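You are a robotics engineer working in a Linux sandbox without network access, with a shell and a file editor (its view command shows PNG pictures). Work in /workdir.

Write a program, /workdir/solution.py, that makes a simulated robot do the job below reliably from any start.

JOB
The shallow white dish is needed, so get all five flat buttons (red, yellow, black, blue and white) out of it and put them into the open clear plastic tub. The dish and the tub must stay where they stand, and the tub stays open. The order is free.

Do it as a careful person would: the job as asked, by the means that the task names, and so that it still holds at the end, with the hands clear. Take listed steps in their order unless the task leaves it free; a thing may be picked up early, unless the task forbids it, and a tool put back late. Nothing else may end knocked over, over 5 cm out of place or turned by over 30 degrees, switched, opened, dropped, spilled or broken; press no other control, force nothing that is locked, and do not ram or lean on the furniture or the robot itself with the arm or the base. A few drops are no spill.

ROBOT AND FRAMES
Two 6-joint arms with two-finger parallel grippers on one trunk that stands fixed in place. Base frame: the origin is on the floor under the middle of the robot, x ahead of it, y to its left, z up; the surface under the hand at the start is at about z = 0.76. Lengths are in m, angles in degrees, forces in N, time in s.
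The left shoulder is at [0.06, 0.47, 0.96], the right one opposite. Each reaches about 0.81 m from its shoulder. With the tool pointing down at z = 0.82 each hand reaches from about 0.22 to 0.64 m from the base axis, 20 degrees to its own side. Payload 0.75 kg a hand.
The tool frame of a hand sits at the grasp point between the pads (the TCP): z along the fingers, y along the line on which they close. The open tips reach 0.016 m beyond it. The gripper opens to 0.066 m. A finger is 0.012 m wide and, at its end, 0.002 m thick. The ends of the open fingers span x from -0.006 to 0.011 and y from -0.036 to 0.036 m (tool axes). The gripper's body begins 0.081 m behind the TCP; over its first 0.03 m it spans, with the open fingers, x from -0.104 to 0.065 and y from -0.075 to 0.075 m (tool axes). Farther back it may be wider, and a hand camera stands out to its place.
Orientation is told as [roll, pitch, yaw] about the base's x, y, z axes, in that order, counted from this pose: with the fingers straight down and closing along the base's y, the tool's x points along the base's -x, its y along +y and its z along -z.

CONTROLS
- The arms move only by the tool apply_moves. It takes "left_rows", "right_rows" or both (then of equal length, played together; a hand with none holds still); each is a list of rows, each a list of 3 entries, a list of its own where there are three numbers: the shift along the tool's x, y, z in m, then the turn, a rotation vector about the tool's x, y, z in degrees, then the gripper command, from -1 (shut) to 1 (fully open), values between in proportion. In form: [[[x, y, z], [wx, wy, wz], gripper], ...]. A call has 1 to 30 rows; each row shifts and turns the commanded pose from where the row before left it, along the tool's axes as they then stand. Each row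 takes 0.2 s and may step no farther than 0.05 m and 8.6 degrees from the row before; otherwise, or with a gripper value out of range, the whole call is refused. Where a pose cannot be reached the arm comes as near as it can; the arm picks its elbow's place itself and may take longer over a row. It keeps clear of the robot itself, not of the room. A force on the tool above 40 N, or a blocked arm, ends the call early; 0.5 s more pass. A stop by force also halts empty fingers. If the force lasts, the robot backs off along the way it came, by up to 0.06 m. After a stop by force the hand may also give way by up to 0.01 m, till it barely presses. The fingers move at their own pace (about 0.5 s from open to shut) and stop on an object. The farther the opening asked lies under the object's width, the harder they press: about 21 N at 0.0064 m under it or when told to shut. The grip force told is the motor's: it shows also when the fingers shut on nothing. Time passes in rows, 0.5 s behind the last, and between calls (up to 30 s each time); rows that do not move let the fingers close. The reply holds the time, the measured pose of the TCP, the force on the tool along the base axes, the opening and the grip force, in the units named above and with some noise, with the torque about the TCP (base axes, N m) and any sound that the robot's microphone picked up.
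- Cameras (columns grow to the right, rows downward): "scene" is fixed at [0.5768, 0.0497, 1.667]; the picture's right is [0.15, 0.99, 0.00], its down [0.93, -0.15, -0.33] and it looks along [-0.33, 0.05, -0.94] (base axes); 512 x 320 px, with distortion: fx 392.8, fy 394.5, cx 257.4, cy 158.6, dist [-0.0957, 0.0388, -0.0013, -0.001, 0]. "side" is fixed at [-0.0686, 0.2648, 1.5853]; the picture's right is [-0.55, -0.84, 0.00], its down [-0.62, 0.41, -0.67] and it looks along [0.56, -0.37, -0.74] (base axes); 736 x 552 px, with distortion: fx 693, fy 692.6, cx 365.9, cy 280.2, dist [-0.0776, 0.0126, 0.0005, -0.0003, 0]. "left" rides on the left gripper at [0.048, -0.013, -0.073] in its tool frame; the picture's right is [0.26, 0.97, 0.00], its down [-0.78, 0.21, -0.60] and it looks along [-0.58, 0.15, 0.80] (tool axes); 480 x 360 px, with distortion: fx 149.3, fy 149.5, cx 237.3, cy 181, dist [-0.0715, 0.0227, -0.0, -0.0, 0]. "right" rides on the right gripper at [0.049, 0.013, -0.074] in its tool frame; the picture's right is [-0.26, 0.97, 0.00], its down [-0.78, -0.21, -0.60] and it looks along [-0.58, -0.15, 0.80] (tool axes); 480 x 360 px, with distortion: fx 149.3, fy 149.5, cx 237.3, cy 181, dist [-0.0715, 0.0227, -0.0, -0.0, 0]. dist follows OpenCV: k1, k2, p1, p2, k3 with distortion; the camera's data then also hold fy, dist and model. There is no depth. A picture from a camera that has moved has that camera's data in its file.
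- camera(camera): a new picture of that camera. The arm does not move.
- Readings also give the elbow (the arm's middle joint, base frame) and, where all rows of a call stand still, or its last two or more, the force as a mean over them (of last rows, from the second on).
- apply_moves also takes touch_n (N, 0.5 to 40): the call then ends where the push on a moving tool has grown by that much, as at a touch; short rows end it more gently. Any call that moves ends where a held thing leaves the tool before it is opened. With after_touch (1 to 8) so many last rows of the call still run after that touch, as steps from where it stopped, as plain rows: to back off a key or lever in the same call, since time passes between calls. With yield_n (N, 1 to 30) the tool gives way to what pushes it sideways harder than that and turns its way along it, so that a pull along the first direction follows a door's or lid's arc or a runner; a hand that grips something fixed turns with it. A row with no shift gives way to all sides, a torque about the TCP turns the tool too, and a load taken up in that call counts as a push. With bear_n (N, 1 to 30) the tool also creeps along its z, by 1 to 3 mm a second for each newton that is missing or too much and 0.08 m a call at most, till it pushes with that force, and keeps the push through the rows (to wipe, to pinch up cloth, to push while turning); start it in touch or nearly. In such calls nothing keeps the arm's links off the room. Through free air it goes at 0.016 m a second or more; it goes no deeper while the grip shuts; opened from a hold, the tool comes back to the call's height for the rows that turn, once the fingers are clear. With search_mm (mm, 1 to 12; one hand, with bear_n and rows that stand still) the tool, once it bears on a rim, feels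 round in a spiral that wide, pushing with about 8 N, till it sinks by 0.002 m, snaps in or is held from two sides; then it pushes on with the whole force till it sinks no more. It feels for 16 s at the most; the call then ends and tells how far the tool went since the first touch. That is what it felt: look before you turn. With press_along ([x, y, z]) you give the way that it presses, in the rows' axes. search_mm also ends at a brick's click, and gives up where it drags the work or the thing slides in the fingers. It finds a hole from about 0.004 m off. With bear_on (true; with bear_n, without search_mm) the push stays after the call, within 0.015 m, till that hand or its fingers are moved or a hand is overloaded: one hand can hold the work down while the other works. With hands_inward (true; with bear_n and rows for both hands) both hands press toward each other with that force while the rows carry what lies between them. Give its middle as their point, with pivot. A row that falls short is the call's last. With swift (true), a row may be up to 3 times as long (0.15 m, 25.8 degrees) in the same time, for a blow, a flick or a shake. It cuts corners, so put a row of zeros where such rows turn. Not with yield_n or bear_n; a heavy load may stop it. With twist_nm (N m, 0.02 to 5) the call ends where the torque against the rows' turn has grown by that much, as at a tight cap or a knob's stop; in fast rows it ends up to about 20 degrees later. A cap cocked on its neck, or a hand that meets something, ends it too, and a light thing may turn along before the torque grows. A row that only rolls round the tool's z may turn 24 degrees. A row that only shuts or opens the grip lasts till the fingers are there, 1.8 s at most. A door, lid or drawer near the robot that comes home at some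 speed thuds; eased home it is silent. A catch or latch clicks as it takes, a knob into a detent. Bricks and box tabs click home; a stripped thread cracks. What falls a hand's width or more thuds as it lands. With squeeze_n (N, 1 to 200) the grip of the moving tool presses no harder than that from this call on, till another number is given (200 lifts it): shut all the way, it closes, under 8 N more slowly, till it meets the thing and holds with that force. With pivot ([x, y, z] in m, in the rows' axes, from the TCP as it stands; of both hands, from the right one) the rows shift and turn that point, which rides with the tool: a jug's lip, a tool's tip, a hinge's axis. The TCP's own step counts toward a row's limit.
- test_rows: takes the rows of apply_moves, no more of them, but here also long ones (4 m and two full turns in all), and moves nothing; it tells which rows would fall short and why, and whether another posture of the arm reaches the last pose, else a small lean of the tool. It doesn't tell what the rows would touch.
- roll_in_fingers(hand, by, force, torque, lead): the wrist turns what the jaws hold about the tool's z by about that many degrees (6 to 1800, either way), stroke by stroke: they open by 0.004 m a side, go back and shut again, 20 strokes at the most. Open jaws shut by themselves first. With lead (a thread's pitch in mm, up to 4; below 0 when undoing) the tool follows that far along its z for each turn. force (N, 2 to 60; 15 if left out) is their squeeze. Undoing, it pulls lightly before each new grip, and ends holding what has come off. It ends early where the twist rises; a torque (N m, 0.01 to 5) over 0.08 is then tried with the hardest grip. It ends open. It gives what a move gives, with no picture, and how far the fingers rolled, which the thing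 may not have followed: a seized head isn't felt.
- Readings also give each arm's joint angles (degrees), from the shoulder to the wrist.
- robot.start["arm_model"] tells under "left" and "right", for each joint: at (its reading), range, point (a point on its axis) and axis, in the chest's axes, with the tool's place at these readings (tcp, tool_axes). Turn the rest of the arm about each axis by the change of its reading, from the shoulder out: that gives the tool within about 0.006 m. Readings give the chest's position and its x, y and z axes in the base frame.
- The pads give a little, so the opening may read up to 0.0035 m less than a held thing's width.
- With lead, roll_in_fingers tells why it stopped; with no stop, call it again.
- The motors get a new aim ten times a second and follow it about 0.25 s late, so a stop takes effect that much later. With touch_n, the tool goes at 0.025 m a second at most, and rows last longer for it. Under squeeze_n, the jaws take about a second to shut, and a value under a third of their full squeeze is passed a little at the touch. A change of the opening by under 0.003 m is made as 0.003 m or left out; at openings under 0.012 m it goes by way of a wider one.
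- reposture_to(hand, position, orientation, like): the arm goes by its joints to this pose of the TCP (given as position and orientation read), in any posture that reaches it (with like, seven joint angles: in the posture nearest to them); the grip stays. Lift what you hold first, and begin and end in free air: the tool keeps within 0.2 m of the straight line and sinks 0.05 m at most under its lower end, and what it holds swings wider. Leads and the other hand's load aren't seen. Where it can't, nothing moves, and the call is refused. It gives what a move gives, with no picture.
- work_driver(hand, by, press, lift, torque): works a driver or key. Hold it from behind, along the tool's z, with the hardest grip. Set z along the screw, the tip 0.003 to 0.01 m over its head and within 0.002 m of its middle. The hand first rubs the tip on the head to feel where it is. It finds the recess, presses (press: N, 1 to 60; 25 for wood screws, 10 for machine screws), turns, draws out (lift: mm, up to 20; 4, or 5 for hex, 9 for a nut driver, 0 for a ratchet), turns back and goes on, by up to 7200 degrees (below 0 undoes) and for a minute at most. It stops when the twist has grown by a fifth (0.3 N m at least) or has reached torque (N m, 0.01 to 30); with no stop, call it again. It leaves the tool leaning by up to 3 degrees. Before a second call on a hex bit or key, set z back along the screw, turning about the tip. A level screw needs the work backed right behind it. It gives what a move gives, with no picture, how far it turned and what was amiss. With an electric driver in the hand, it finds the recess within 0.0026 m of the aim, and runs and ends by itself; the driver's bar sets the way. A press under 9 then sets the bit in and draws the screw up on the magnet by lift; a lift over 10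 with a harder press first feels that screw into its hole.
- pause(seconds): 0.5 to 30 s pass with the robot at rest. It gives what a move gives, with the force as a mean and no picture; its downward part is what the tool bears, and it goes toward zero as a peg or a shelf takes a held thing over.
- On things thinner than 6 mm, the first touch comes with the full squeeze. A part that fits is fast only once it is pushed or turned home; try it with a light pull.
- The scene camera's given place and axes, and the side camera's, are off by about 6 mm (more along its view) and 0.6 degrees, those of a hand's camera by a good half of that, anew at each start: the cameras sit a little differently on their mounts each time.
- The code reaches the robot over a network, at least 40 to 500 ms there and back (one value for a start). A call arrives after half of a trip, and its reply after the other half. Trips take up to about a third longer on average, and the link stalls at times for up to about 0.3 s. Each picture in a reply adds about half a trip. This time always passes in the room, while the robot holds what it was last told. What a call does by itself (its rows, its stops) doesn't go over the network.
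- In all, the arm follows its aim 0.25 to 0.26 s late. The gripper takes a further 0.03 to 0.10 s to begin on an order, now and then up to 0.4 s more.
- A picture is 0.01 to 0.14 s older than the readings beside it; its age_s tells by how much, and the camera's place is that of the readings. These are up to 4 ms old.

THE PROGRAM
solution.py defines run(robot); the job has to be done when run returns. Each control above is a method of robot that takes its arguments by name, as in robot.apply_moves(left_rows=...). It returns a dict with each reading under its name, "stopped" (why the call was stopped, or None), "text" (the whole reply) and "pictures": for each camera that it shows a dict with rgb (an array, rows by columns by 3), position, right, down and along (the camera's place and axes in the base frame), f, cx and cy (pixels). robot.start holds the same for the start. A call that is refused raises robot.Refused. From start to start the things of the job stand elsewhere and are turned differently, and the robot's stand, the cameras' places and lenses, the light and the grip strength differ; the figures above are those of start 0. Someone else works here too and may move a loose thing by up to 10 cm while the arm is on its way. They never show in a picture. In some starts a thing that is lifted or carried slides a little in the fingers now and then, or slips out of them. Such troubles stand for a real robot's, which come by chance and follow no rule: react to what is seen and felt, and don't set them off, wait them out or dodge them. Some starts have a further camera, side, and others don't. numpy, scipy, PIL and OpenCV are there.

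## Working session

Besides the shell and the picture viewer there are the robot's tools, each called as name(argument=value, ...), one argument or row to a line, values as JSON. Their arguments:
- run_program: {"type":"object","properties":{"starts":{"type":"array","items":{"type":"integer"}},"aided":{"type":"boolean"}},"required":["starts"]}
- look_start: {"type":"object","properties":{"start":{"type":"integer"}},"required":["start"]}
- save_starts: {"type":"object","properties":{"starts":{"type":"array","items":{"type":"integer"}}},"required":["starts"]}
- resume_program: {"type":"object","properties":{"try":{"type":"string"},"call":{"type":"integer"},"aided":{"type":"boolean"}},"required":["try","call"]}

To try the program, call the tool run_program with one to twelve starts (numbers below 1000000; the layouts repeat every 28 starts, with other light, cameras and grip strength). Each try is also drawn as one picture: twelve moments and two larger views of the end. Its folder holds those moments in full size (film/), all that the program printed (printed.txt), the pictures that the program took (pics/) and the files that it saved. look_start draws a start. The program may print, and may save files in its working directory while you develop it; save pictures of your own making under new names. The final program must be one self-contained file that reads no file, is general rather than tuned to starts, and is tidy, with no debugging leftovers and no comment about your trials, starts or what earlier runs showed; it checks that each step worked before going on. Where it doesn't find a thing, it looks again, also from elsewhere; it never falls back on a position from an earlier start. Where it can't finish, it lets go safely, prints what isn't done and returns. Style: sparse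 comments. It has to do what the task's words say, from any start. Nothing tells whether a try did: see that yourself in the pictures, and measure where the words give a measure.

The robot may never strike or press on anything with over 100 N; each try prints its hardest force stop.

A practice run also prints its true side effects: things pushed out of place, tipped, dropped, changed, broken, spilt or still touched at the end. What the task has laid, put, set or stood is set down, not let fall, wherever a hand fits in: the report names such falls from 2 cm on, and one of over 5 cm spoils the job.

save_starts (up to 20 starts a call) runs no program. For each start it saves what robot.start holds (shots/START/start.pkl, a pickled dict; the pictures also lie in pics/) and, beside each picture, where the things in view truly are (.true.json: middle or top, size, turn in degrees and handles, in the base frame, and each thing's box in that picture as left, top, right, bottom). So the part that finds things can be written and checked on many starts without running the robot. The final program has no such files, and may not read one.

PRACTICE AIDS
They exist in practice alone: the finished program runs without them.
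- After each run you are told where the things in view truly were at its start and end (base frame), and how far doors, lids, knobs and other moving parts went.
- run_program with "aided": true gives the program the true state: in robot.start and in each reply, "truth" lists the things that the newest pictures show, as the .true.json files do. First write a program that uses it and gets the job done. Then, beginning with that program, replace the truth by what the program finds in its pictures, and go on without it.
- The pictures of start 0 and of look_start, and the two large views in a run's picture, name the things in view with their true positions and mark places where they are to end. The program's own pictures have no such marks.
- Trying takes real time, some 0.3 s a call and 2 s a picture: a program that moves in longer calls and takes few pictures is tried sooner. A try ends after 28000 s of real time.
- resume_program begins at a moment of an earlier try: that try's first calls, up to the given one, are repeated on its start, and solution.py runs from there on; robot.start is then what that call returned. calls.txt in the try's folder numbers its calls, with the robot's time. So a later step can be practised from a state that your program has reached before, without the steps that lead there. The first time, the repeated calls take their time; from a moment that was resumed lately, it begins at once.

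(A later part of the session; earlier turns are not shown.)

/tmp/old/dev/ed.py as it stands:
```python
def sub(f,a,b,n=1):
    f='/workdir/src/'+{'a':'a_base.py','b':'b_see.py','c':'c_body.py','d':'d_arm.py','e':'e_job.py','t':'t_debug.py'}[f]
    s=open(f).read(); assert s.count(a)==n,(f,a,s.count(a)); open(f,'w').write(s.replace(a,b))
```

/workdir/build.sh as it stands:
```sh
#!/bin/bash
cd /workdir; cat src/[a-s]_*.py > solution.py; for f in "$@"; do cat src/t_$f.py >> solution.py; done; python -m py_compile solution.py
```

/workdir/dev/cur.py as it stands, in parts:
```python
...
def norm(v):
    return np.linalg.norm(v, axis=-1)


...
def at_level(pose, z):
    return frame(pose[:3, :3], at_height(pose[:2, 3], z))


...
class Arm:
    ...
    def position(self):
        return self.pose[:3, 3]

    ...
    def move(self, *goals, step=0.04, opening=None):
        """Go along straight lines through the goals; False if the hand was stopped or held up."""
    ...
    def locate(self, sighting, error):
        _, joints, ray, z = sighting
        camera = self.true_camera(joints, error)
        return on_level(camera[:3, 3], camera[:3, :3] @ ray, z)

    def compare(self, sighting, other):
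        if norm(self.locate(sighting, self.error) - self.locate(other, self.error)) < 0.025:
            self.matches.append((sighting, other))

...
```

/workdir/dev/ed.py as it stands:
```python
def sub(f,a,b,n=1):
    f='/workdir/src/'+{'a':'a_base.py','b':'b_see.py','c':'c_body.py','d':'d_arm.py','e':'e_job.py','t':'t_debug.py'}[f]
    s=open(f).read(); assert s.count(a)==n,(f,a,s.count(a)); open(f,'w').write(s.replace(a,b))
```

View /workdir/dev/v.png

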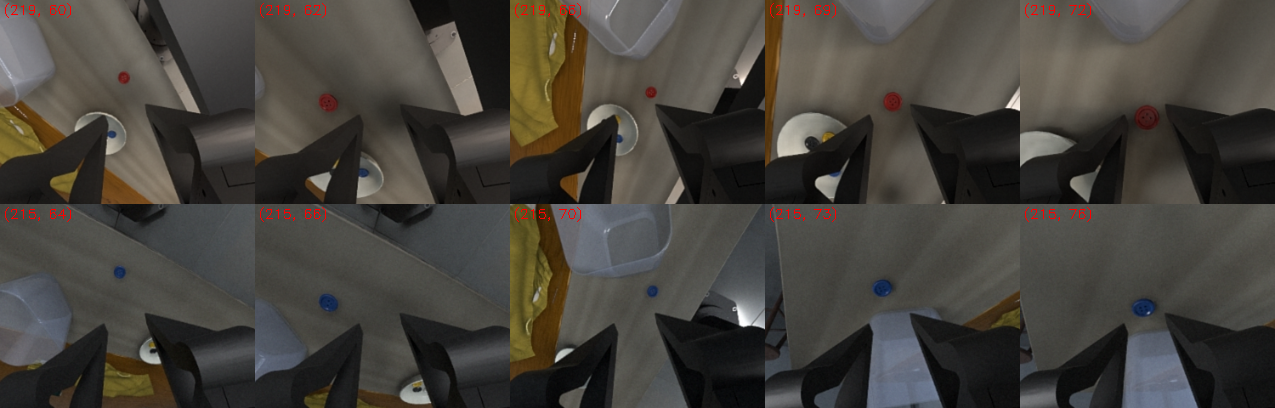

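```bash
cd /workdir/dev; cat > f3.py <<'EOF'
from ed import sub
sub('d','''    def compare(self, sighting, other):
        if norm(self.locate(sighting, self.error) - self.locate(other, self.error)) < 0.025:
            self.matches.append((sighting, other))
''','''    def compare(self, before, now):
        """Pair two sightings of a thing. If it has been moved between them, either may have caught it on its way."""
        if norm(self.locate(before.sighting, self.error) - self.locate(now.sighting, self.error)) < 0.025:
            self.matches.append((before.sighting, now.sighting))
        else:
            self.matches = [pair for pair in self.matches if pair[1] is not before.sighting]
            now.sighting = ()
''')
sub('e','arm.compare(before.sighting, button.sighting)','arm.compare(before, button)')
sub('e','if arm.anchor and len(arm.matches) > matches:','if arm.anchor and len(arm.matches) != matches:')
sub('d','''        if not self.move(at_level(self.pose, goal[2, 3] + doubt / 2 + 0.001), step=0.004):
''','''        lower = min(goal[2, 3] + doubt / 2 + 0.001, self.position[2] - 0.002)
        if not self.move(at_level(self.pose, lower), step=0.004):
''')
sub('e','''        for _ in range(4):
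            pose, fall = plan_release''','''        for slack in (0.002, 0.002, 0.015, 0.015):
            pose, fall = plan_release''')
sub('e','if np.abs(change).max() < 0.002:','if np.abs(change).max() < slack:')
EOF
python f3.py; cd ..; ./build.sh debug; awk 'length>120{print FILENAME": "FNR}' src/[a-s]_*.py; grep -h 'touch_down ==== True' runs/0{28,46,47,51}_start*/log.txt | awk -F'F \\[' '{split($2,a,", "); z=a[3]+0; if (z<1.5) print}' | cut -c1-140
```

```text
[93 c56] touch_down ==== True lean 0 gap 34 at [-2.3, -0.8, 2.6] F [14.9, -15.3, 0.5]
[136 c84] touch_down ==== True lean 25 gap 34 at [-2.2, -2.4, 5.1] F [6.7, 9.8, -6.3]
```

```bash
cd /workdir; ls; ls src dev | head -120; cat build.sh; wc -l src/*
```

```text
__pycache__
build.sh
dev
pics
runs
shots
solution.py
src
src_v1
src_v2
src_v3
src_v4
src_v5
src_v6
src_v7
src_v7g
start0
dev:
a.py
b.txt
ba.py
cands.pkl
cur.py
data.py
e1.py
e2.py
e3.py
e4.py
e5.py
e6.py
e7.py
e8.py
ed.py
f.sh
f1.py
f2.py
f3.py
final_a.py
final_b.py
foot_top.py
geo.py
lag.py
lib.py
obs004_0.pkl
obs004_1.pkl
obs004_19.pkl
obs004_8.pkl
pnp.py
sheet0.png
sheet1.png
summ.py
summ.sh
t1.py
t10.py
t11.py
t12.py
t13.py
t14.py
t15.py
t16.py
t17.py
t18.py
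t19.pkl
t19.py
t2.py
t20.py
t21.py
t22.py
t23.pkl
t23.py
t24.py
t25.py
t26.py
t27.py
t28.py
t29.py
t3.py
t30.py
t31.py
t32.py
t33.py
t34.py
t35.py
t36.py
t37.py
t38.py
t39.py
t4.py
t40.py
t41.py
t42.py
t43.py
t44.py
t45.py
t46.py
t47.py
t48.pkl
t48.py
t49.py
t5.py
t6.py
t7.py
t8.py
t9.py
v.png
v2.png
wave_top.py
z.png
z2.png

src:
a_base.py
b_see.py
c_body.py
d_arm.py
e_job.py
t_collect.py
t_debug.py
t_fric.py
#!/bin/bash
cd /workdir; cat src/[a-s]_*.py > solution.py; for f in "$@"; do cat src/t_$f.py >> solution.py; done; python -m py_compile solution.py
  100 src/a_base.py
  243 src/b_see.py
  114 src/c_body.py
  258 src/d_arm.py
  392 src/e_job.py
   43 src/t_collect.py
   49 src/t_debug.py
   38 src/t_fric.py
 1237 total
```

```bash
cd /workdir; ./build.sh; cat solution.py | sed -n 1,460p
```

```text
"""Move the five buttons from the shallow dish into the clear tub, one at a time."""

from dataclasses import dataclass
from itertools import chain

import cv2
import numpy as np
from scipy import ndimage
from scipy.optimize import least_squares

COLOURS = ("red", "yellow", "black", "blue", "white")
TABLE = 0.76
BUTTON_RADIUS, BUTTON_HEIGHT = 0.0102, 0.004
DISH_RADIUS, DISH_FLAT, DISH_FLOOR, DISH_RIM = 0.058, 0.044, TABLE + 0.004, TABLE + 0.022
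TUB_FLOOR, TUB_RIM, TUB_TAPER = TABLE + 0.005, TABLE + 0.116, 0.085
PLATFORM_FRONT, PLATFORM_TOP = 0.19, 0.83

TIP, PAD, WRIST = 0.016, 0.0025, 0.2
FULL_GAP, WIDE_GAP, EASY_GAP, SNUG_GAP = 0.066, 0.034, 0.03, 0.0245
REACH, VIEW_REACH, ROLL_LIMIT, LEAN_LIMIT = 0.587, 0.69, np.radians(160), np.radians(45)
# Heights of the TCP that clear the tub and the dish, and heights of the two close looks over a grasp.
TRAVEL, SKIM, HOVER, LOW = TUB_RIM + TIP + 0.035, DISH_RIM + TIP + 0.027, 0.045, 0.013
GOOD_FALL, WORST_FALL = 0.04, 0.045
LIKELY, SURE = 0.75, 0.85
WORKSPACE = np.array([0.4, 0.0]), (0.25, 0.42)
SWEEP = [np.array([x, y]) for y in (-0.3, -0.15, 0, 0.15, 0.3) for x in (0.32, 0.46)]
# A joint trails its aim by its friction; the shoulder also sags with the arm's stretch.
FRICTION, SAG = np.radians([0.16, 1.15, 0.4, 0.12, 0.2, 0.2]), np.array([0, 0.052, 0, 0, 0, 0])
# Joint offsets, shift of the arm, shift and turn of the camera on its mount.
ERROR_SPREAD = np.r_[np.radians([0.5, 0.5, 0.5, 2.5, 2.5, 2.5]), 1e-4, 1e-4, 0.004, [0.0035] * 3, np.radians([0.4] * 3)]
TOOL_DOWN = np.diag([-1.0, 1.0, -1.0])


def norm(v):
    return np.linalg.norm(v, axis=-1)


def wrap(angle):
    return (angle + np.pi) % (2 * np.pi) - np.pi


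def rotation(vector):
    return cv2.Rodrigues(np.array(vector, float))[0]


def turn_of(matrix):
    return cv2.Rodrigues(np.ascontiguousarray(matrix))[0].ravel()


def frame(axes, position):
    pose = np.eye(4)
    pose[:3, :3], pose[:3, 3] = axes, position
    return pose


def carry(pose, points):
    return np.asarray(points) @ pose[:3, :3].T + pose[:3, 3]


def heading(angle):
    return np.stack([np.cos(angle), np.sin(angle)], -1)


def turned(xy, angle):
    return xy @ np.array([heading(angle), heading(angle + np.pi / 2)])


def at_height(xy, z):
    xy = np.asarray(xy, float)
    return np.concatenate([xy, np.full(xy.shape[:-1] + (1,), z)], -1)


def on_level(origin, ray, z):
    return origin[..., :2] + ray[..., :2] * ((z - origin[..., 2]) / ray[..., 2])[..., None]


def tool_pose(position, yaw, lean=(0.0, 0.0)):
    """Fingers down, turned by yaw, then leaned by a horizontal rotation vector."""
    return frame(rotation([*lean, 0]) @ rotation([0, 0, yaw]) @ TOOL_DOWN, position)


def yaw_and_lean(pose):
    axis = np.cross([0, 0, -1], pose[:3, 2])
    lean = axis / max(norm(axis), 1e-9) * np.arccos(np.clip(-pose[2, 2], -1, 1))
    level = rotation(-lean) @ pose[:3, :3] @ TOOL_DOWN
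    return np.arctan2(level[1, 0], level[0, 0]), lean[:2]


def shifted(pose, shift):
    return frame(pose[:3, :3], pose[:3, 3] + shift)


def at_level(pose, z):
    return frame(pose[:3, :3], at_height(pose[:2, 3], z))


def camera_pose(picture):
    u, _, v = np.linalg.svd(np.array([picture[k] for k in ("right", "down", "along")]).T)
    return frame(u @ v, picture["position"])


@dataclass(frozen=True)
class Shape:
    """A level outline: a rectangle with rounded corners, or a circle."""

    half: tuple
    corner: float

    def distance(self, points):
        beyond = np.abs(points) - (np.array(self.half) - self.corner)
        return norm(np.maximum(beyond, 0)) + np.minimum(beyond.max(-1), 0) - self.corner

    def outline(self, count):
        points = heading(np.arange(count) * 2 * np.pi / count) * np.mean(self.half)
        limit = np.array(self.half) - self.corner
        core = np.clip(points, -limit, limit)
        normals = (points - core) / norm(points - core)[:, None]
        return core + self.corner * normals, normals


BUTTON = Shape((BUTTON_RADIUS, BUTTON_RADIUS), BUTTON_RADIUS)
DISH = Shape((DISH_RADIUS, DISH_RADIUS), DISH_RADIUS)
TUB = Shape((0.0555, 0.0595), 0.022)


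@dataclass
class Thing:
    shape: Shape
    xy: np.ndarray
    z: float
    yaw: float = 0.0
    score: float = 0.0
    scale: float = 1.0
    colour: str = ""
    sighting: tuple = ()

    @property
    def point(self):
        return at_height(self.xy, self.z)

    def distance(self, points):
        """How far the points lie outside the outline, seen from above."""
        return self.shape.distance(turned(np.asarray(points)[..., :2] - self.xy, -self.yaw))


class Shot:
    """A picture, the place it was taken from and the part of it that the fingers leave free."""

    def __init__(self, picture, pose, hidden=()):
        self.pose = pose
        self.lens = np.array([picture["f"], picture.get("fy", picture["f"])])
        self.middle = np.array([picture["cx"], picture["cy"]])
        self.dist = picture.get("dist", [0] * 5)
        self.tones = cv2.GaussianBlur(np.float32(picture["rgb"]), (0, 0), 0.5) + 10
        hues = np.log(self.tones[::4, ::4].reshape(-1, 3))
        hues -= hues.mean(1, keepdims=True)
        self.cast = np.median(hues[norm(hues) <= np.percentile(norm(hues), 50)], 0)
        self.free = np.zeros(self.tones.shape[:2], np.float32)
        self.free[3:-3, 3:-3] = 1
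        for corners in hidden:
            cv2.fillConvexPoly(self.free, cv2.convexHull(self.pixels(corners).round().astype(np.int32)), 0)

    def pixels(self, points, pose=None):
        local = carry(np.linalg.inv(self.pose if pose is None else pose), points)
        x, y = np.moveaxis(local[..., :2] / np.maximum(local[..., 2:], 0.2 * norm(local)[..., None]), -1, 0)
        k1, k2, p1, p2, k3 = self.dist
        r = x * x + y * y
        bulge = 1 + r * (k1 + r * (k2 + r * k3))
        bent = np.stack([x * bulge + 2 * p1 * x * y + p2 * (r + 2 * x * x),
                         y * bulge + 2 * p2 * x * y + p1 * (r + 2 * y * y)], -1)
        return bent * self.lens + self.middle

    def grain(self, point):
        """The size of a pixel on a level surface at that point."""
        (a, b), (c, d) = self.pixels(point + 0.001 * np.eye(3)[:2]) - self.pixels(point)
        return 0.001 / max(np.sqrt(abs(a * d - b * c)), 1e-3)

    def sample(self, xy, z, pose=None):
        pixels = np.float32(self.pixels(at_height(xy, z), pose))
        tones = cv2.remap(self.tones, pixels, None, cv2.INTER_CUBIC, borderMode=cv2.BORDER_REPLICATE)
        return np.log(np.maximum(tones, 5)), cv2.remap(self.free, pixels, None, cv2.INTER_NEAREST)

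    def tone(self, thing, scales):
        """The median tone on scaled copies of the thing's outline."""
        points = turned(thing.shape.outline(40)[0], thing.yaw)
        tones, free = self.sample(thing.xy + np.array(scales)[:, None, None] * points, thing.z)
        return np.median(tones[free >= free.max()], 0) - self.cast

    def shows(self, thing):
        return self.sample(thing.xy + thing.shape.outline(24)[0][None], thing.z)[1].mean()


def grid(centre, half, cell):
    steps = [np.arange(-n, n + 1) * cell for n in np.int32(np.broadcast_to(half, 2) / cell)]
    return np.stack(np.meshgrid(*steps, indexing="ij"), -1) + centre


def peaks(score, apart, least):
    found = np.argwhere((score == ndimage.maximum_filter(score, int(apart) | 1)) & (score > least))
    return sorted(found, key=lambda index: -score[tuple(index)])


def match(shot, shape, z, centre, half, cell, yaws=(0,), scales=(0.96, 1, 1.04), least=0.3):
    """Places at height z where edges run along the shape's outline, best first."""
    extent = 1.3 * max(shape.half) + 3 * cell
    places = grid(centre, np.add(half, extent), cell)
    tones, free = shot.sample(places, z)
    along, across = np.gradient(cv2.GaussianBlur(tones, (0, 0), 0.7), axis=(0, 1))
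    weight = free / ((along ** 2 + across ** 2).sum(-1) + 3 * (0.005 * min(1, cell / 0.001)) ** 2)
    cosine, sine = (along ** 2 - across ** 2).sum(-1) * weight, (2 * along * across).sum(-1) * weight
    trials, scores = [(yaw, scale) for yaw in yaws for scale in scales], []
    for yaw, scale in trials:
        distance = shape.distance(turned(grid(0, extent, cell), -yaw) / scale)
        angle = 2 * np.arctan2(*np.gradient(distance)[::-1])
        band = np.exp(-0.5 * (distance / (0.8 * cell)) ** 2)
        band /= band.sum()
        agreement = cv2.filter2D(cosine, -1, band * np.cos(angle)) + cv2.filter2D(sine, -1, band * np.sin(angle))
        scores.append(agreement / np.maximum(cv2.filter2D(free, -1, band), 0.7))
    best, which = np.max(scores, 0), np.argmax(scores, 0)
    return [Thing(shape, places[i, j], z, trials[which[i, j]][0], float(best[i, j]), trials[which[i, j]][1])
            for i, j in peaks(best, 1.2 * shape.half[0] / cell, least) if (np.abs(places[i, j] - centre) <= half).all()]


def sharpen(shot, thing):
    """Fit the thing's outline to the nearest edges; returns the share of it that they confirm."""
    grain = shot.grain(thing.point)
    points, normals = thing.shape.outline(96 if thing.shape != BUTTON else 32)
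    size = np.mean(thing.shape.half)
    for width in (3.0, 2.0, 1.5):
        arms, out = turned(points, thing.yaw), turned(normals, thing.yaw)
        span = max(width * grain, 0.02 * width * size)
        offsets = np.linspace(-span, span, 25)
        tones, free = shot.sample((thing.xy + thing.scale * arms)[:, None] + offsets[:, None] * out[:, None], thing.z)
        strength = norm(np.gradient(ndimage.gaussian_filter1d(np.exp(tones), 1, axis=1), axis=1))
        edges = offsets[(strength * np.exp(-0.7 * (offsets / span) ** 2)).argmax(1)]
        effect = np.c_[out, arms[:, 0] * out[:, 1] - arms[:, 1] * out[:, 0], (arms * out).sum(1)]
        miss, seen, tolerance = edges, free.min(1), max(0.5 * grain, 0.012 * size)
        for _ in range(5):
            weighed = effect.T * seen / (1 + (miss / tolerance) ** 2)
            change = np.linalg.solve(weighed @ effect + np.diag([0.1, 0.1, size ** 2, size ** 2]), weighed @ edges)
            miss = edges - effect @ change
        thing.xy, thing.yaw, thing.scale = thing.xy + change[:2], thing.yaw + change[2], thing.scale + change[3]
    return float(np.mean(seen * (np.abs(miss) < 1.5 * tolerance)))


def pale_rims(shot, z, centre, half, others):
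    """Places ringed by a bright ridge, as a white button's rim shows on a white ground."""
    cell = 0.0007
    places = grid(centre, np.add(half, 0.016), cell)
    tones, free = shot.sample(places, z)
    grey, free = tones.mean(-1), cv2.erode(free, np.ones((5, 5)))
    for other in others:
        free[other.distance(places) < 0.002] = 0
    around = cv2.GaussianBlur(grey * free, (0, 0), 2.5) / (cv2.GaussianBlur(free, (0, 0), 2.5) + 1e-6)
    detail = free * np.tanh((grey - around) / 0.06)
    radius = norm(grid(0, 0.013, cell))
    inner, rim, outer = (np.exp(-((radius - ring) / 0.0014) ** 2) for ring in (0.0064, 0.0088, 0.0111))
    ridge = rim - 0.6 * outer - 0.35 * inner
    energy = cv2.filter2D(detail ** 2 + 0.15 ** 2, -1, np.float32((radius > 0.005) & (radius < 0.0125)))
    score = cv2.filter2D(detail, -1, ridge) / np.sqrt(energy * (ridge ** 2).sum())
    found = []
    for i, j in peaks(score, 0.012 / cell, 0.44):
        if norm(places[i, j] - centre) <= half:
            near = np.s_[i - 3:i + 4, j - 3:j + 4]
            weight = np.maximum(score[near] - 0.6 * score[i, j], 0).ravel()
            middle = np.average(places[near].reshape(-1, 2), 0, weight)
            found.append(Thing(BUTTON, middle, z, score=float(score[i, j]), colour="white"))
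    return found


def find_dish(shot, centre, half):
    for dish in match(shot, DISH, DISH_RIM, centre, half, 0.002, least=0.7)[:3]:
        confirmed, inside = sharpen(shot, dish), shot.tone(dish, (0.7, 0.8, 0.9))
        if confirmed > 0.55 and np.ptp(inside) < 0.3 and inside.mean() > shot.tone(dish, (1.1, 1.2)).mean() + 0.1:
            return dish
    return None


def tub_rims(shot, centre, half, yaws, scales, least):
    rims = match(shot, TUB, TUB_RIM, centre, half, 0.002, yaws, scales, least)[:5]
    for rim in rims:
        rim.score *= sharpen(shot, rim) / max(float(shot.shows(rim)), 0.7)
    return sorted((rim for rim in rims if rim.score > least and abs(rim.scale - 1) < 0.08), key=lambda rim: -rim.score)


def find_tub(shot, centre, half, dish):
    for tub in tub_rims(shot, centre, half, np.radians(np.arange(0, 180, 5)), (1,), 0.52):
        red, green, blue = shot.tone(tub, (0.5, 0.7, 0.85)) - shot.tone(tub, (1.15, 1.3))
        if -0.02 < blue - red < 0.9 and -0.4 < green < 0.85 and tub.distance(dish.xy) > 0.04:
            return tub
    return None


def confirm_tub(shot, tub):
    """The tub as this picture shows it, if it stands about where it is thought to."""
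    yaws = tub.yaw + np.radians([-3, 0, 3, 87, 90, 93])
    return next(iter(tub_rims(shot, tub.xy, 0.03, yaws, (0.97, 1, 1.03), 0.46)), None)


def ground(xy, dish):
    return DISH_FLOOR if dish.distance(xy) < -0.005 else TABLE


def colour_of(shot, button, on_white):
    red, green, blue = inside = shot.tone(button, (0.5, 0.7, 0.85))
    tints = {"red": (red - green) / 0.9 - max(green - blue, 0) / 2, "yellow": (green - blue) / 0.9, "blue": blue - red}
    if max(tints.values()) > 0.3:
        return max(tints, key=tints.get)
    lighter = inside.mean() - shot.tone(button, (1.25, 1.4)).mean()
    return "white" if lighter > (-0.25 if on_white else 0.15) else "black"


def find_buttons(shot, centre, half, dish):
    """Buttons near the centre, each at the height of what it lies on, the surest last."""
    z, eye, found = DISH_FLOOR + BUTTON_HEIGHT / 2, shot.pose[:3, 3], []
    cell = float(np.clip(0.7 * shot.grain(at_height(centre, z)), 0.001, 0.0014))
    for button in match(shot, BUTTON, z, centre, half, cell, scales=(0.92, 1, 1.08), least=0.66)[:12]:
        in_dish = ground(button.xy, dish) > TABLE
        if sharpen(shot, button) > 0.7 and 0.82 < button.scale < 1.18:
            button.colour = colour_of(shot, button, in_dish)
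            beside = dish.distance(on_level(eye, button.point - eye, DISH_RIM)) > 0.008
            if button.colour != "white" or (beside and not in_dish and button.score > LIKELY):
                found.append(button)
    if norm(dish.xy - centre) < np.max(half) + DISH_RADIUS:
        found += pale_rims(shot, DISH_FLOOR + BUTTON_HEIGHT, dish.xy, DISH_FLAT, found)
    for button in found:
        z = ground(button.xy, dish) + button.z - DISH_FLOOR
        button.xy, button.z = on_level(eye, button.point - eye, z), z
    return sorted(found, key=lambda button: button.score)


def bare_table(shot, places, dish):
    """For each place of a grid, how far the plain surface that the dish stands on runs on round it."""
    cell = norm(places[1, 0] - places[0, 0])
    tones, free = shot.sample(places, TABLE)
    slope = norm(np.concatenate(np.gradient(cv2.GaussianBlur(tones, (0, 0), 1.2), axis=(0, 1)), -1))
    round_dish = np.abs(dish.distance(places) - 0.04) < 0.025
    limit = max(3.5 * np.percentile(slope[round_dish], 35), 0.02)
    marks, _ = ndimage.label(slope > limit, np.ones((3, 3)))
    edges = (marks > 0) & (np.bincount(marks.ravel())[marks] * cell ** 2 > 0.009 ** 2)
    room = ndimage.distance_transform_edt(~edges & (free > 0)) * cell
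    labels, _ = ndimage.label(room > 0.012)
    return room * (labels == np.bincount(labels[round_dish & (labels > 0)], minlength=1).argmax()) * (labels > 0)


def fingers(gap):
    """The corners of each finger, in the tool frame."""
    levels = ((TIP, 0.006, 0.002), (-0.05, 0.025, 0.028))
    return np.array([[[PAD + x * width, side * (gap / 2 + y), z] for z, width, thickness in levels
                      for x in (-1, 1) for y in (0, thickness)] for side in (-1, 1)])


def tips(gap):
    return np.array([[PAD + x, side * (gap / 2 + y), TIP]
                     for x in np.linspace(-0.006, 0.006, 5) for y in (0, 0.002) for side in (-1, 1)])


def shanks(gap):
    ends, roots = fingers(gap)[:, :4].reshape(-1, 3), fingers(gap)[:, 4:].reshape(-1, 3)
    return np.concatenate([ends + share * (roots - ends) for share in (0.15, 0.3, 0.5, 0.75, 1)])


def housing():
    """Points a little ahead of the gripper's body and camera."""
    faces = ((-0.028, 0.028, 0.075, -0.075), (-0.04, 0.04, 0.075, -0.095),
             (0.02, 0.065, 0.027, -0.067), (-0.104, -0.03, 0.025, -0.088))
    return np.array([[x, y, z] for back, front, width, z in faces
                     for x in np.linspace(back, front, int((front - back) / 0.007) + 1)
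                     for y in np.linspace(-width, width, int(width / 0.009) + 1)])


def whole_hand(gap):
    return np.vstack([tips(gap), shanks(gap), housing()])


def clear_of_tub(points, tub, taper=0.0):
    """How far the points stay from the tub on a straight way down or, given its taper, where they are."""
    above = points[..., 2] - TUB_RIM
    return np.maximum(tub.distance(points) - taper * above, above).min(-1)


def over(pose, height, tub):
    """The pose raised by that height, and set back till the hand passes the tub's overhanging rim."""
    lacking = max(0.012 - clear_of_tub(carry(pose, whole_hand(FULL_GAP / 2)), tub), 0) * (height > LOW)
    away = pose[:2, 3] - tub.xy
    return shifted(pose, [*(lacking * away / norm(away)), height])


def clear_of_dish(points, dish):
    outside = dish.distance(points)
    wall = (DISH_RADIUS - DISH_FLAT) * np.clip((DISH_RIM - points[..., 2]) / (DISH_RIM - DISH_FLOOR), 0.15, 1)
    return np.max([outside, -outside - wall, points[..., 2] - DISH_RIM], 0).min(-1)


def angle_between(pose, other):
    return norm(turn_of(pose[:3, :3].T @ other[:3, :3]))


def lined_up(pose, other):
    return angle_between(pose, other) < np.radians(6.5) and norm(pose[:2, 3] - other[:2, 3]) < 0.012


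def placed(poses, points):
    return np.einsum("nij,pj->npi", poses[:, :3, :3], points) + poses[:, None, :3, 3]


def plan_grasp(arm, xy, dish, tub, others, failed=()):
    """The way to stand over a button at xy that leaves the fingers most room: (score, pose, opening) or None."""
    now, poses, costs = arm.pose, [], []
    begun = norm(now[:2, 3] - xy) < 0.03
    stances = [(lean, -0.007 * lean) for lean in np.radians(np.arange(-35, 36, 5))] + [(0, -0.003), (0, 0.003)]
    for yaw in np.radians(np.arange(0, 360, 7.5)):
        repeats = sum(abs(np.sin(yaw - old)) < 0.3 for old in failed)
        for lean, aside in stances:
            axes = tool_pose([0, 0, 0], yaw)[:3, :3] @ rotation([0, lean, 0])
            lowest = axes @ [PAD - 0.006 * np.sign(lean), 0, TIP]
            pose = frame(axes, np.r_[xy - (axes @ [PAD + aside, 0, TIP])[:2], ground(xy, dish) - lowest[2]])
            if arm.reaches(pose) and arm.reaches(shifted(pose, [0, 0, HOVER])):
                turn = angle_between(now, pose)
                poses.append(pose)
                costs.append(0.8 * abs(lean) + 2 * lean ** 2 + 50 * abs(aside) + 0.03 * arm.roll(pose) ** 2
                             + 0.5 * repeats + begun * (0.1 * (turn > 0.045) + 0.2 * (turn > 0.1) - 0.3))
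    if not poses:
        return None
    poses, best = np.array(poses), None
    hands = placed(poses, whole_hand(FULL_GAP / 2))
    costs = np.array(costs) + 450 * np.maximum(0.006 - clear_of_tub(hands, tub, TUB_TAPER), 0)
    by_tub = clear_of_tub(hands, tub)
    by_robot = np.maximum(hands[..., 0] - PLATFORM_FRONT, hands[..., 2] - PLATFORM_TOP).min(-1)
    lopsided = () if arm.touches else ((WIDE_GAP, -0.002), (WIDE_GAP, 0.002))
    for opening, across in ((EASY_GAP, 0), (WIDE_GAP, 0), *lopsided):
        trials = poses @ frame(np.eye(3), [0, across, 0])
        ends = placed(trials, tips(opening))
        room = [np.full(len(poses), (opening / 2 + side * across - BUTTON_RADIUS) / 0.005) for side in (-1, 1)]
        room += [clear_of_dish(placed(trials, whole_hand(opening)), dish) / 0.005, by_tub / 0.02, by_robot / 0.015]
        room = np.minimum(room + [other.distance(ends).min(-1) / 0.006 for other in others], 1.3)
        scores = room.min(0) + 0.3 * room.mean(0) - costs + 0.15 * (begun and opening == arm.opening)
        if best is None or scores.max() > best[0]:
            best = scores.max(), trials[scores.argmax()], opening
    return best if best[0] > -6 else None


def plan_release(arm, tub):
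    """The pose that takes the fingers deepest into the tub, and how far a button falls from there."""
    spins = np.array([frame(rotation([0, 0, yaw]), 0) for yaw in np.radians(np.arange(0, 360, 15))])
    now, plans = arm.pose, []
    for place in tub.xy + turned(grid(0, 0.017, 0.008).reshape(-1, 2), tub.yaw):
        pose = arm.within_reach(tool_pose(at_height(place, TUB_RIM - 0.06), tub.yaw))
        poses = pose @ spins
        points = placed(poses, whole_hand(FULL_GAP / 2))
        outside = tub.distance(points)
        rises = TUB_RIM - np.where((outside > -0.009) & (outside < 0.016), points[..., 2], np.inf).min(-1)
        for pose, rise, tip in zip(poses, rises, points[:, :20].mean(1)):
            fall, roll = tip[2] + rise - TUB_FLOOR, abs(arm.roll(pose))
            cost = fall + 0.2 * norm(tip[:2] - tub.xy) + 0.001 * roll ** 2 + (roll > ROLL_LIMIT)
            plans.append((cost - 0.004 * lined_up(now, pose), shifted(pose, [0, 0, rise]), fall))
    return min(plans, key=lambda plan: plan[0])[1:]


class Arm:
```

```bash
cd /workdir; cat solution.py | sed -n 460,820p
```

```text
class Arm:
    """One arm, steered in true poses: it corrects for joint offsets and joint friction."""

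    def __init__(self, robot, name, arms):
        self.robot, self.name, self.arms = robot, name, arms
        start = robot.start
        model = start["arm_model"][name]
        chest = frame(np.array(start["chest axes"]).T, start["chest position"])
        self.used = [j for j, (low, high) in enumerate(model["range"]) if high > low]
        self.zero = np.radians(model["at"])[self.used]
        self.points = carry(chest, model["point"])[self.used]
        axes = np.array(model["axis"])[self.used] @ chest[:3, :3].T
        self.axes = axes / norm(axes)[:, None]
        self.tool = chest @ frame(rotation(turn_of(np.array(model["tool_axes"]).T @ TOOL_DOWN)) @ TOOL_DOWN,
                                  model["tcp"])
        self.shoulder = self.points[1]
        self.side = np.sign(self.shoulder[1])
        self.error = np.zeros(15)
        self.matches, self.touches, self.anchor = [], [], None
        self.strip, self.edges = grid(np.array([PAD, 0]), (0.004, 0.012), 0.0002), 0
        self.opening, self.load = FULL_GAP, None
        self.read(start)
        self.aim, self.friction, self.reach = self.joints, FRICTION, REACH
        self.bias = -0.4 * FRICTION * (SAG > 0) - SAG * self.chain(self.joints)[1][2]
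        self.mount = np.linalg.inv(self.chain(self.joints)[0]) @ camera_pose(start["pictures"][name])

    def chain(self, joints):
        motion, axes, points = np.eye(4), [], []
        for axis, point, angle in zip(self.axes, self.points, joints - self.zero):
            axes.append(motion[:3, :3] @ axis)
            points.append(carry(motion, point))
            turn = rotation(axis * angle)
            motion = motion @ frame(turn, point - turn @ point)
        pose = motion @ self.tool
        return pose, np.hstack([np.cross(axes, pose[:3, 3] - points), axes]).T

    def solve(self, goal, joints):
        for _ in range(30):
            pose, jacobian = self.chain(joints)
            miss = np.r_[goal[:3, 3] - pose[:3, 3], turn_of(goal[:3, :3] @ pose[:3, :3].T)]
            if norm(miss) < 5e-5:
                break
            step = np.linalg.solve(jacobian.T @ jacobian + 2e-5 * np.eye(6), jacobian.T @ miss)
            joints = joints + step * min(1, 0.3 / max(norm(step), 1e-9))
            joints[2] = max(joints[2], np.radians(6))
        return joints

    def resting(self, joints):
        """The aim that holds the joints there without urging them either way."""
        return joints + self.bias + SAG * self.chain(joints)[1][2]

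    def read(self, reply):
        roll, pitch, yaw = np.radians(reply[f"{self.name}_orientation"])
        axes = rotation([0, 0, yaw]) @ rotation([0, pitch, 0]) @ rotation([roll, 0, 0]) @ TOOL_DOWN
        seed = np.radians(reply[f"{self.name}_joint angles"])[self.used]
        self.joints = self.solve(frame(axes, reply[f"{self.name}_position"]), seed)
        self.gap = reply[f"{self.name}_finger_gap"]

    def true_pose(self, joints, error):
        return shifted(self.chain(joints + error[:6])[0], error[6:9])

    def true_mount(self, error):
        return frame(rotation(error[12:]) @ self.mount[:3, :3], self.mount[:3, 3] + error[9:12])

    def true_camera(self, joints, error):
        return self.true_pose(joints, error) @ self.true_mount(error)

    @property
    def pose(self):
        return self.true_pose(self.joints, self.error)

    @property
    def position(self):
        return self.pose[:3, 3]

    def wrist(self, pose):
        return pose[:3, 3] - WRIST * pose[:3, 2] - self.shoulder - self.error[6:9]

    def bearing(self, point):
        return np.arctan2(point[1] - self.shoulder[1], point[0] - self.shoulder[0])

    def roll(self, pose):
        wrist = self.wrist(pose)
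        return wrap(yaw_and_lean(pose)[0] - np.arctan2(wrist[1], wrist[0]))

    def reaches(self, pose):
        wrist = self.wrist(pose)
        return norm(wrist) <= self.reach and norm(wrist[:2]) > 0.15 and abs(self.roll(pose)) <= ROLL_LIMIT

    def within_reach(self, pose):
        """The pose, leaned outward about its TCP as far as the arm's length demands."""
        across = np.r_[heading(self.bearing(pose[:3, 3]) - np.pi / 2), 0]
        reach = self.reach + np.interp(pose[2, 3], [SKIM, TRAVEL], [0.002, -0.012])
        while norm(self.wrist(pose)) > reach and -pose[2, 2] > np.cos(LEAN_LIMIT):
            pose = frame(rotation(across * np.radians(0.5)) @ pose[:3, :3], pose[:3, 3])
        return pose

    def line(self, begin, end, step):
        (yaw, lean), (end_yaw, end_lean) = yaw_and_lean(begin), yaw_and_lean(end)
        swing = self.bearing(end[:3, 3]) - self.bearing(begin[:3, 3]) + self.roll(end) - self.roll(begin)
        swing += wrap(end_yaw - yaw - swing)
        shift = end[:3, 3] - begin[:3, 3]
        count = int(max(norm(shift) / step, np.hypot(swing, norm(end_lean - lean)) / np.radians(7.5))) + 1
        return [self.within_reach(tool_pose(begin[:3, 3] + s * shift, yaw + s * swing, lean + s * (end_lean - lean)))
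                for s in np.arange(1, count + 1) / count]

    def move(self, *goals, step=0.04, opening=None):
        """Go along straight lines through the goals; False if the hand was stopped or held up."""
        joints, urge, aims = self.joints, self.aim - self.resting(self.joints), []
        for begin, goal in zip((self.pose, *goals), goals):
            for pose in self.line(begin, goal, step):
                wanted = self.solve(shifted(pose, -self.error[6:9]), joints + self.error[:6]) - self.error[:6]
                share = np.clip(np.abs(wanted - joints) / np.radians(0.08), 0, 1)
                joints, urge = wanted, urge + share * (np.sign(wanted - joints) * self.friction - urge)
                aims.append(self.resting(joints) + urge)
        if opening is not None:
            self.opening = opening
        if not self.play(aims + aims[-1:]):
            return False
        if pose[2, 3] < TUB_RIM + TIP and norm(self.position - pose[:3, 3]) > 0.008:
            return False
        miss = joints - self.joints
        usual = np.clip(miss, -0.4 * FRICTION, 0.4 * FRICTION)
        self.bias = self.bias + np.clip(miss, -0.04, 0.04) - 0.75 * usual
        self.friction = np.clip(self.friction + 0.25 * usual * np.sign(urge), 0.6 * FRICTION, 1.6 * FRICTION)
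        return True

    def rows(self, begin, end):
        """The rows that lead from one aim to another."""
        change = np.linalg.inv(self.chain(begin)[0]) @ self.chain(end)[0]
        shift, turn = change[:3, 3], np.degrees(turn_of(change[:3, :3]))
        if norm(shift) > 0.048 or norm(turn) > 8.4:
            middle = (begin + end) / 2
            return self.rows(begin, middle) + self.rows(middle, end)
        return [[shift.round(6).tolist(), turn.round(4).tolist(), float(2 * self.opening / FULL_GAP - 1)]]

    def play(self, aims):
        rows = [row for begin, end in zip([self.aim, *aims], aims) for row in self.rows(begin, end)]
        for first in range(0, len(rows), 30):
            reply = self.robot.apply_moves(**{f"{self.name}_rows": rows[first:first + 30]})
            self.read(reply)
            if reply["stopped"] or any("out of reach" in key for key in reply):
                self.recover(reply)
                return False
        self.aim = aims[-1]
        return True

    def recover(self, reply):
        """A stop resets both arms' aims; near full stretch, friction alone may have caused it."""
        self.aim = self.resting(self.joints)
        if reply["stopped"]:
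            print(f"Move cut short: {reply['stopped'].split(';')[0]}.")
            for arm in self.arms:
                arm.read(reply)
                arm.aim = arm.joints
        if norm(self.wrist(self.pose)) > self.reach - 0.015 and self.gap > 0.01:
            self.reach = max(self.reach - 0.005, REACH - 0.025)

    def grip(self, opening):
        self.opening = opening
        return self.play([self.aim] * 3)

    def holds(self):
        return self.opening == 0 and 0.014 < self.gap < 0.025

    def travel(self, goal, opening=None, tub=None):
        """Go to the goal at a height that clears the tub, or only the dish where a given tub is out of the way."""
        if not lined_up(self.pose, goal):
            high, low = ([at_level(pose, max(height, pose[2, 3])) for pose in (self.pose, goal)]
                         for height in (TRAVEL, SKIM))
            swept = np.vstack([carry(pose, whole_hand(self.gap)) for pose in self.line(*low, 0.01)])
            way = low if tub and clear_of_tub(swept, tub) > 0.022 else high
            if not self.move(*way, opening=opening):
                return False
            if way[1][2, 3] < goal[2, 3] + 0.002:
                return True
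        return self.move(goal, step=0.02, opening=opening)

    def touch_down(self, goal):
        """Sink by small steps till the fingertips rest on the ground; False if it isn't where it should be."""
        for _ in range(3):
            if not self.move(shifted(goal, [0, 0, 0.009]), step=0.004):
                return False
            if norm(self.position[:2] - goal[:2, 3]) < 0.001:
                break
        doubt = 0.003 if self.touches else 0.007
        lower = min(goal[2, 3] + doubt / 2 + 0.001, self.position[2] - 0.002)
        if not self.move(at_level(self.pose, lower), step=0.004):
            return False
        pose, joints, lead = self.chain(self.joints)[0], self.joints, self.aim - self.joints
        heights = [np.inf, np.inf, self.position[2] - goal[2, 3]]
        for depth in np.arange(1, 14) * 0.0015:
            # Fingers that close while they touch the dish drag it along, so they narrow beforehand.
            if self.touches and heights[-1] < 0.003:
                self.opening = min(self.opening, SNUG_GAP)
            joints = self.solve(shifted(pose, [0, 0, -depth]), joints)
            if not self.play([joints + lead]):
                return False
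            heights.append(self.position[2] - goal[2, 3])
            expected = self.touches and heights[-1] < 0.0015
            if heights[-3 if expected else -4] - heights[-1] < 0.0007:
                if not self.play([self.joints + lead]):
                    return False
                heights.append(self.position[2] - goal[2, 3])
                if heights[-2] - heights[-1] < 0.0007:
                    return heights[-1] < doubt
        return False

    def lift(self, goal):
        eased = (shifted(self.pose, [0, 0, rise]) for rise in (0.002, 0.006))
        return self.move(*eased, goal, step=0.02)

    def shot(self):
        picture = self.robot.camera(camera=self.name)["pictures"][self.name]
        self.joints = self.solve(camera_pose(picture) @ np.linalg.inv(self.mount), self.joints)
        shot = Shot(picture, self.true_camera(self.joints, self.error), carry(self.pose, fingers(self.gap)))
        if self.opening:
            # Summed over pictures, the fingertips' inner edges stand out from the changing background.
            tones = [shot.sample(self.strip + [0, side * self.gap / 2], TIP, self.mount)[0] for side in (-1, 1)]
            self.edges += norm(np.gradient(np.mean(tones, 1), axis=1))
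        return shot

    def sight(self, shot, thing):
        thing.sighting = self, self.joints, carry(np.linalg.inv(shot.pose), thing.point), thing.z

    def locate(self, sighting, error):
        _, joints, ray, z = sighting
        camera = self.true_camera(joints, error)
        return on_level(camera[:3, 3], camera[:3, :3] @ ray, z)

    def compare(self, before, now):
        """Pair two sightings of a thing. If it has been moved between them, either may have caught it on its way."""
        if norm(self.locate(before.sighting, self.error) - self.locate(now.sighting, self.error)) < 0.025:
            self.matches.append((before.sighting, now.sighting))
        else:
            self.matches = [pair for pair in self.matches if pair[1] is not before.sighting]
            now.sighting = ()

    def calibrate(self):
        """Find the errors under which sightings agree, touches lie on the ground and the fingers are centred."""
        pinned = self.error * np.isin(np.arange(15), (6, 7))
        between_tips = carry(np.linalg.inv(self.mount), [PAD, self.strip[0, self.edges.argmax(1), 1].mean(), TIP])

        def misses(weighed):
            error = pinned + weighed * ERROR_SPREAD
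            apart = [(self.locate(a, error) - self.locate(b, error)) / 0.0007 for a, b in self.matches]
            above = [(carry(self.true_pose(joints, error), tips(gap))[:, 2].min() - z) / 0.001
                     for joints, gap, z in self.touches]
            seen, mount = np.r_[np.ravel(apart), above], self.true_mount(error)
            aside = on_level(mount[:3, 3], mount[:3, :3] @ between_tips, TIP)[1] / 0.0002
            return np.r_[np.sign(seen) * np.sqrt(4 * np.log1p(seen ** 2 / 4)), aside, weighed]

        self.error = pinned + least_squares(misses, (self.error - pinned) / ERROR_SPREAD, max_nfev=12).x * ERROR_SPREAD
        if self.anchor:
            sighting, xy = self.anchor
            self.error[6:8] += xy - self.locate(sighting, self.error)


class Job:
    """Keeps track of the dish, the tub and the buttons, in the frame of the fixed cameras."""

    def __init__(self, robot):
        self.robot = robot
        self.arms = []
        self.arms += [Arm(robot, name, self.arms) for name in ("right", "left")]
        self.cameras = [name for name in ("scene", "side") if name in robot.start["pictures"]]
        self.dish = self.tub = self.overview = None
        self.lying, self.done, self.unfound, self.dismissed = {}, set(), set(), []
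        self.poor_views = set()
        self.failed = {(arm, colour): [] for arm in self.arms for colour in COLOURS}

    def missing(self):
        held = {arm.load.colour for arm in self.arms if arm.holds()}
        return set(COLOURS) - self.done - set(self.lying) - held

    def in_dish(self, xy):
        return ground(xy, self.dish) > TABLE

    def in_tub(self, xy):
        return self.tub.distance(xy) < -0.012

    def park(self, working=None):
        for arm in self.arms:
            goal = tool_pose([0.28, 0.40 * arm.side, 1.0], 0)
            for _ in range(3):
                if arm is working or norm(arm.position - goal[:3, 3]) < 0.04 or arm.travel(goal):
                    break

    def view(self, arm, xy, roll=0.0):
        self.park(arm)
        beyond = max(norm(xy - arm.shoulder[:2]) - VIEW_REACH, 0) * heading(arm.bearing(xy))
        pose = tool_pose(at_height(xy - beyond, TRAVEL), arm.bearing(xy) + roll)
        return arm.travel(arm.within_reach(pose), None if arm.holds() else EASY_GAP)

    def nearest_arm(self, xy):
        return min(self.arms, key=lambda arm: norm(xy - arm.shoulder[:2]) + arm.holds())

    def fixed_shots(self):
        for camera in self.cameras:
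            picture = self.robot.camera(camera=camera)["pictures"][camera]
            yield Shot(picture, camera_pose(picture))

    def hand_shots(self):
        for xy in SWEEP:
            arm = self.nearest_arm(xy)
            self.view(arm, xy)
            yield arm.shot()

    def survey(self):
        """Find the dish and the tub afresh."""
        self.park()
        dish = tub = None
        for shot in chain(self.fixed_shots(), self.hand_shots()):
            if not dish:
                dish, self.overview = find_dish(shot, *WORKSPACE), shot
            tub = tub or (dish and find_tub(shot, *WORKSPACE, dish))
            if tub:
                self.follow(dish)
                self.tub = tub
                return True
        return False

    def check_tub(self, shot, view, slack=np.inf):
        """The tub as the shot shows it, or None after a new survey. A view that missed an unmoved tub is let off."""
        known, tub = self.tub, confirm_tub(shot, self.tub)
        if tub and norm(tub.xy - known.xy) < slack:
            return tub
        if view in self.poor_views:
            return known
        if self.survey() and norm(self.tub.xy - known.xy) < 0.012:
            self.poor_views.add(view)
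        return None

    def follow(self, dish):
        for button in self.lying.values():
            if self.in_dish(button.xy):
                button.xy = button.xy + dish.xy - self.dish.xy
        self.dish = dish

    def recognise(self, found):
        """The surest button of each colour. One that glare bleaches on the table is known by its place."""
        for button in found:
            known = min(self.lying.values(), key=lambda old: old.distance(button.xy), default=None)
            if (button.colour in ("white", "black") and button.score > LIKELY and known
                    and known.distance(button.xy) < 0.025
                    and not any(self.in_dish(xy) or self.in_tub(xy) for xy in (known.xy, button.xy))):
                button.colour = known.colour
        return {button.colour: button for button in found}

    def look(self, arm, centre, half=0.06):
        """Note what the hand's camera shows round the centre; returns the buttons outside the tub."""
        shot, high, tub = arm.shot(), arm.position[2] > TUB_RIM, None
        if self.in_dish(centre):
            dish = high and find_dish(shot, self.dish.xy, 0.12)
            if dish:
                arm.sight(shot, dish)
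                self.follow(dish)
            centre = self.dish.xy
        elif high and self.tub.distance(centre) < 0.03:
            tub = confirm_tub(shot, self.tub)
            if tub:
```

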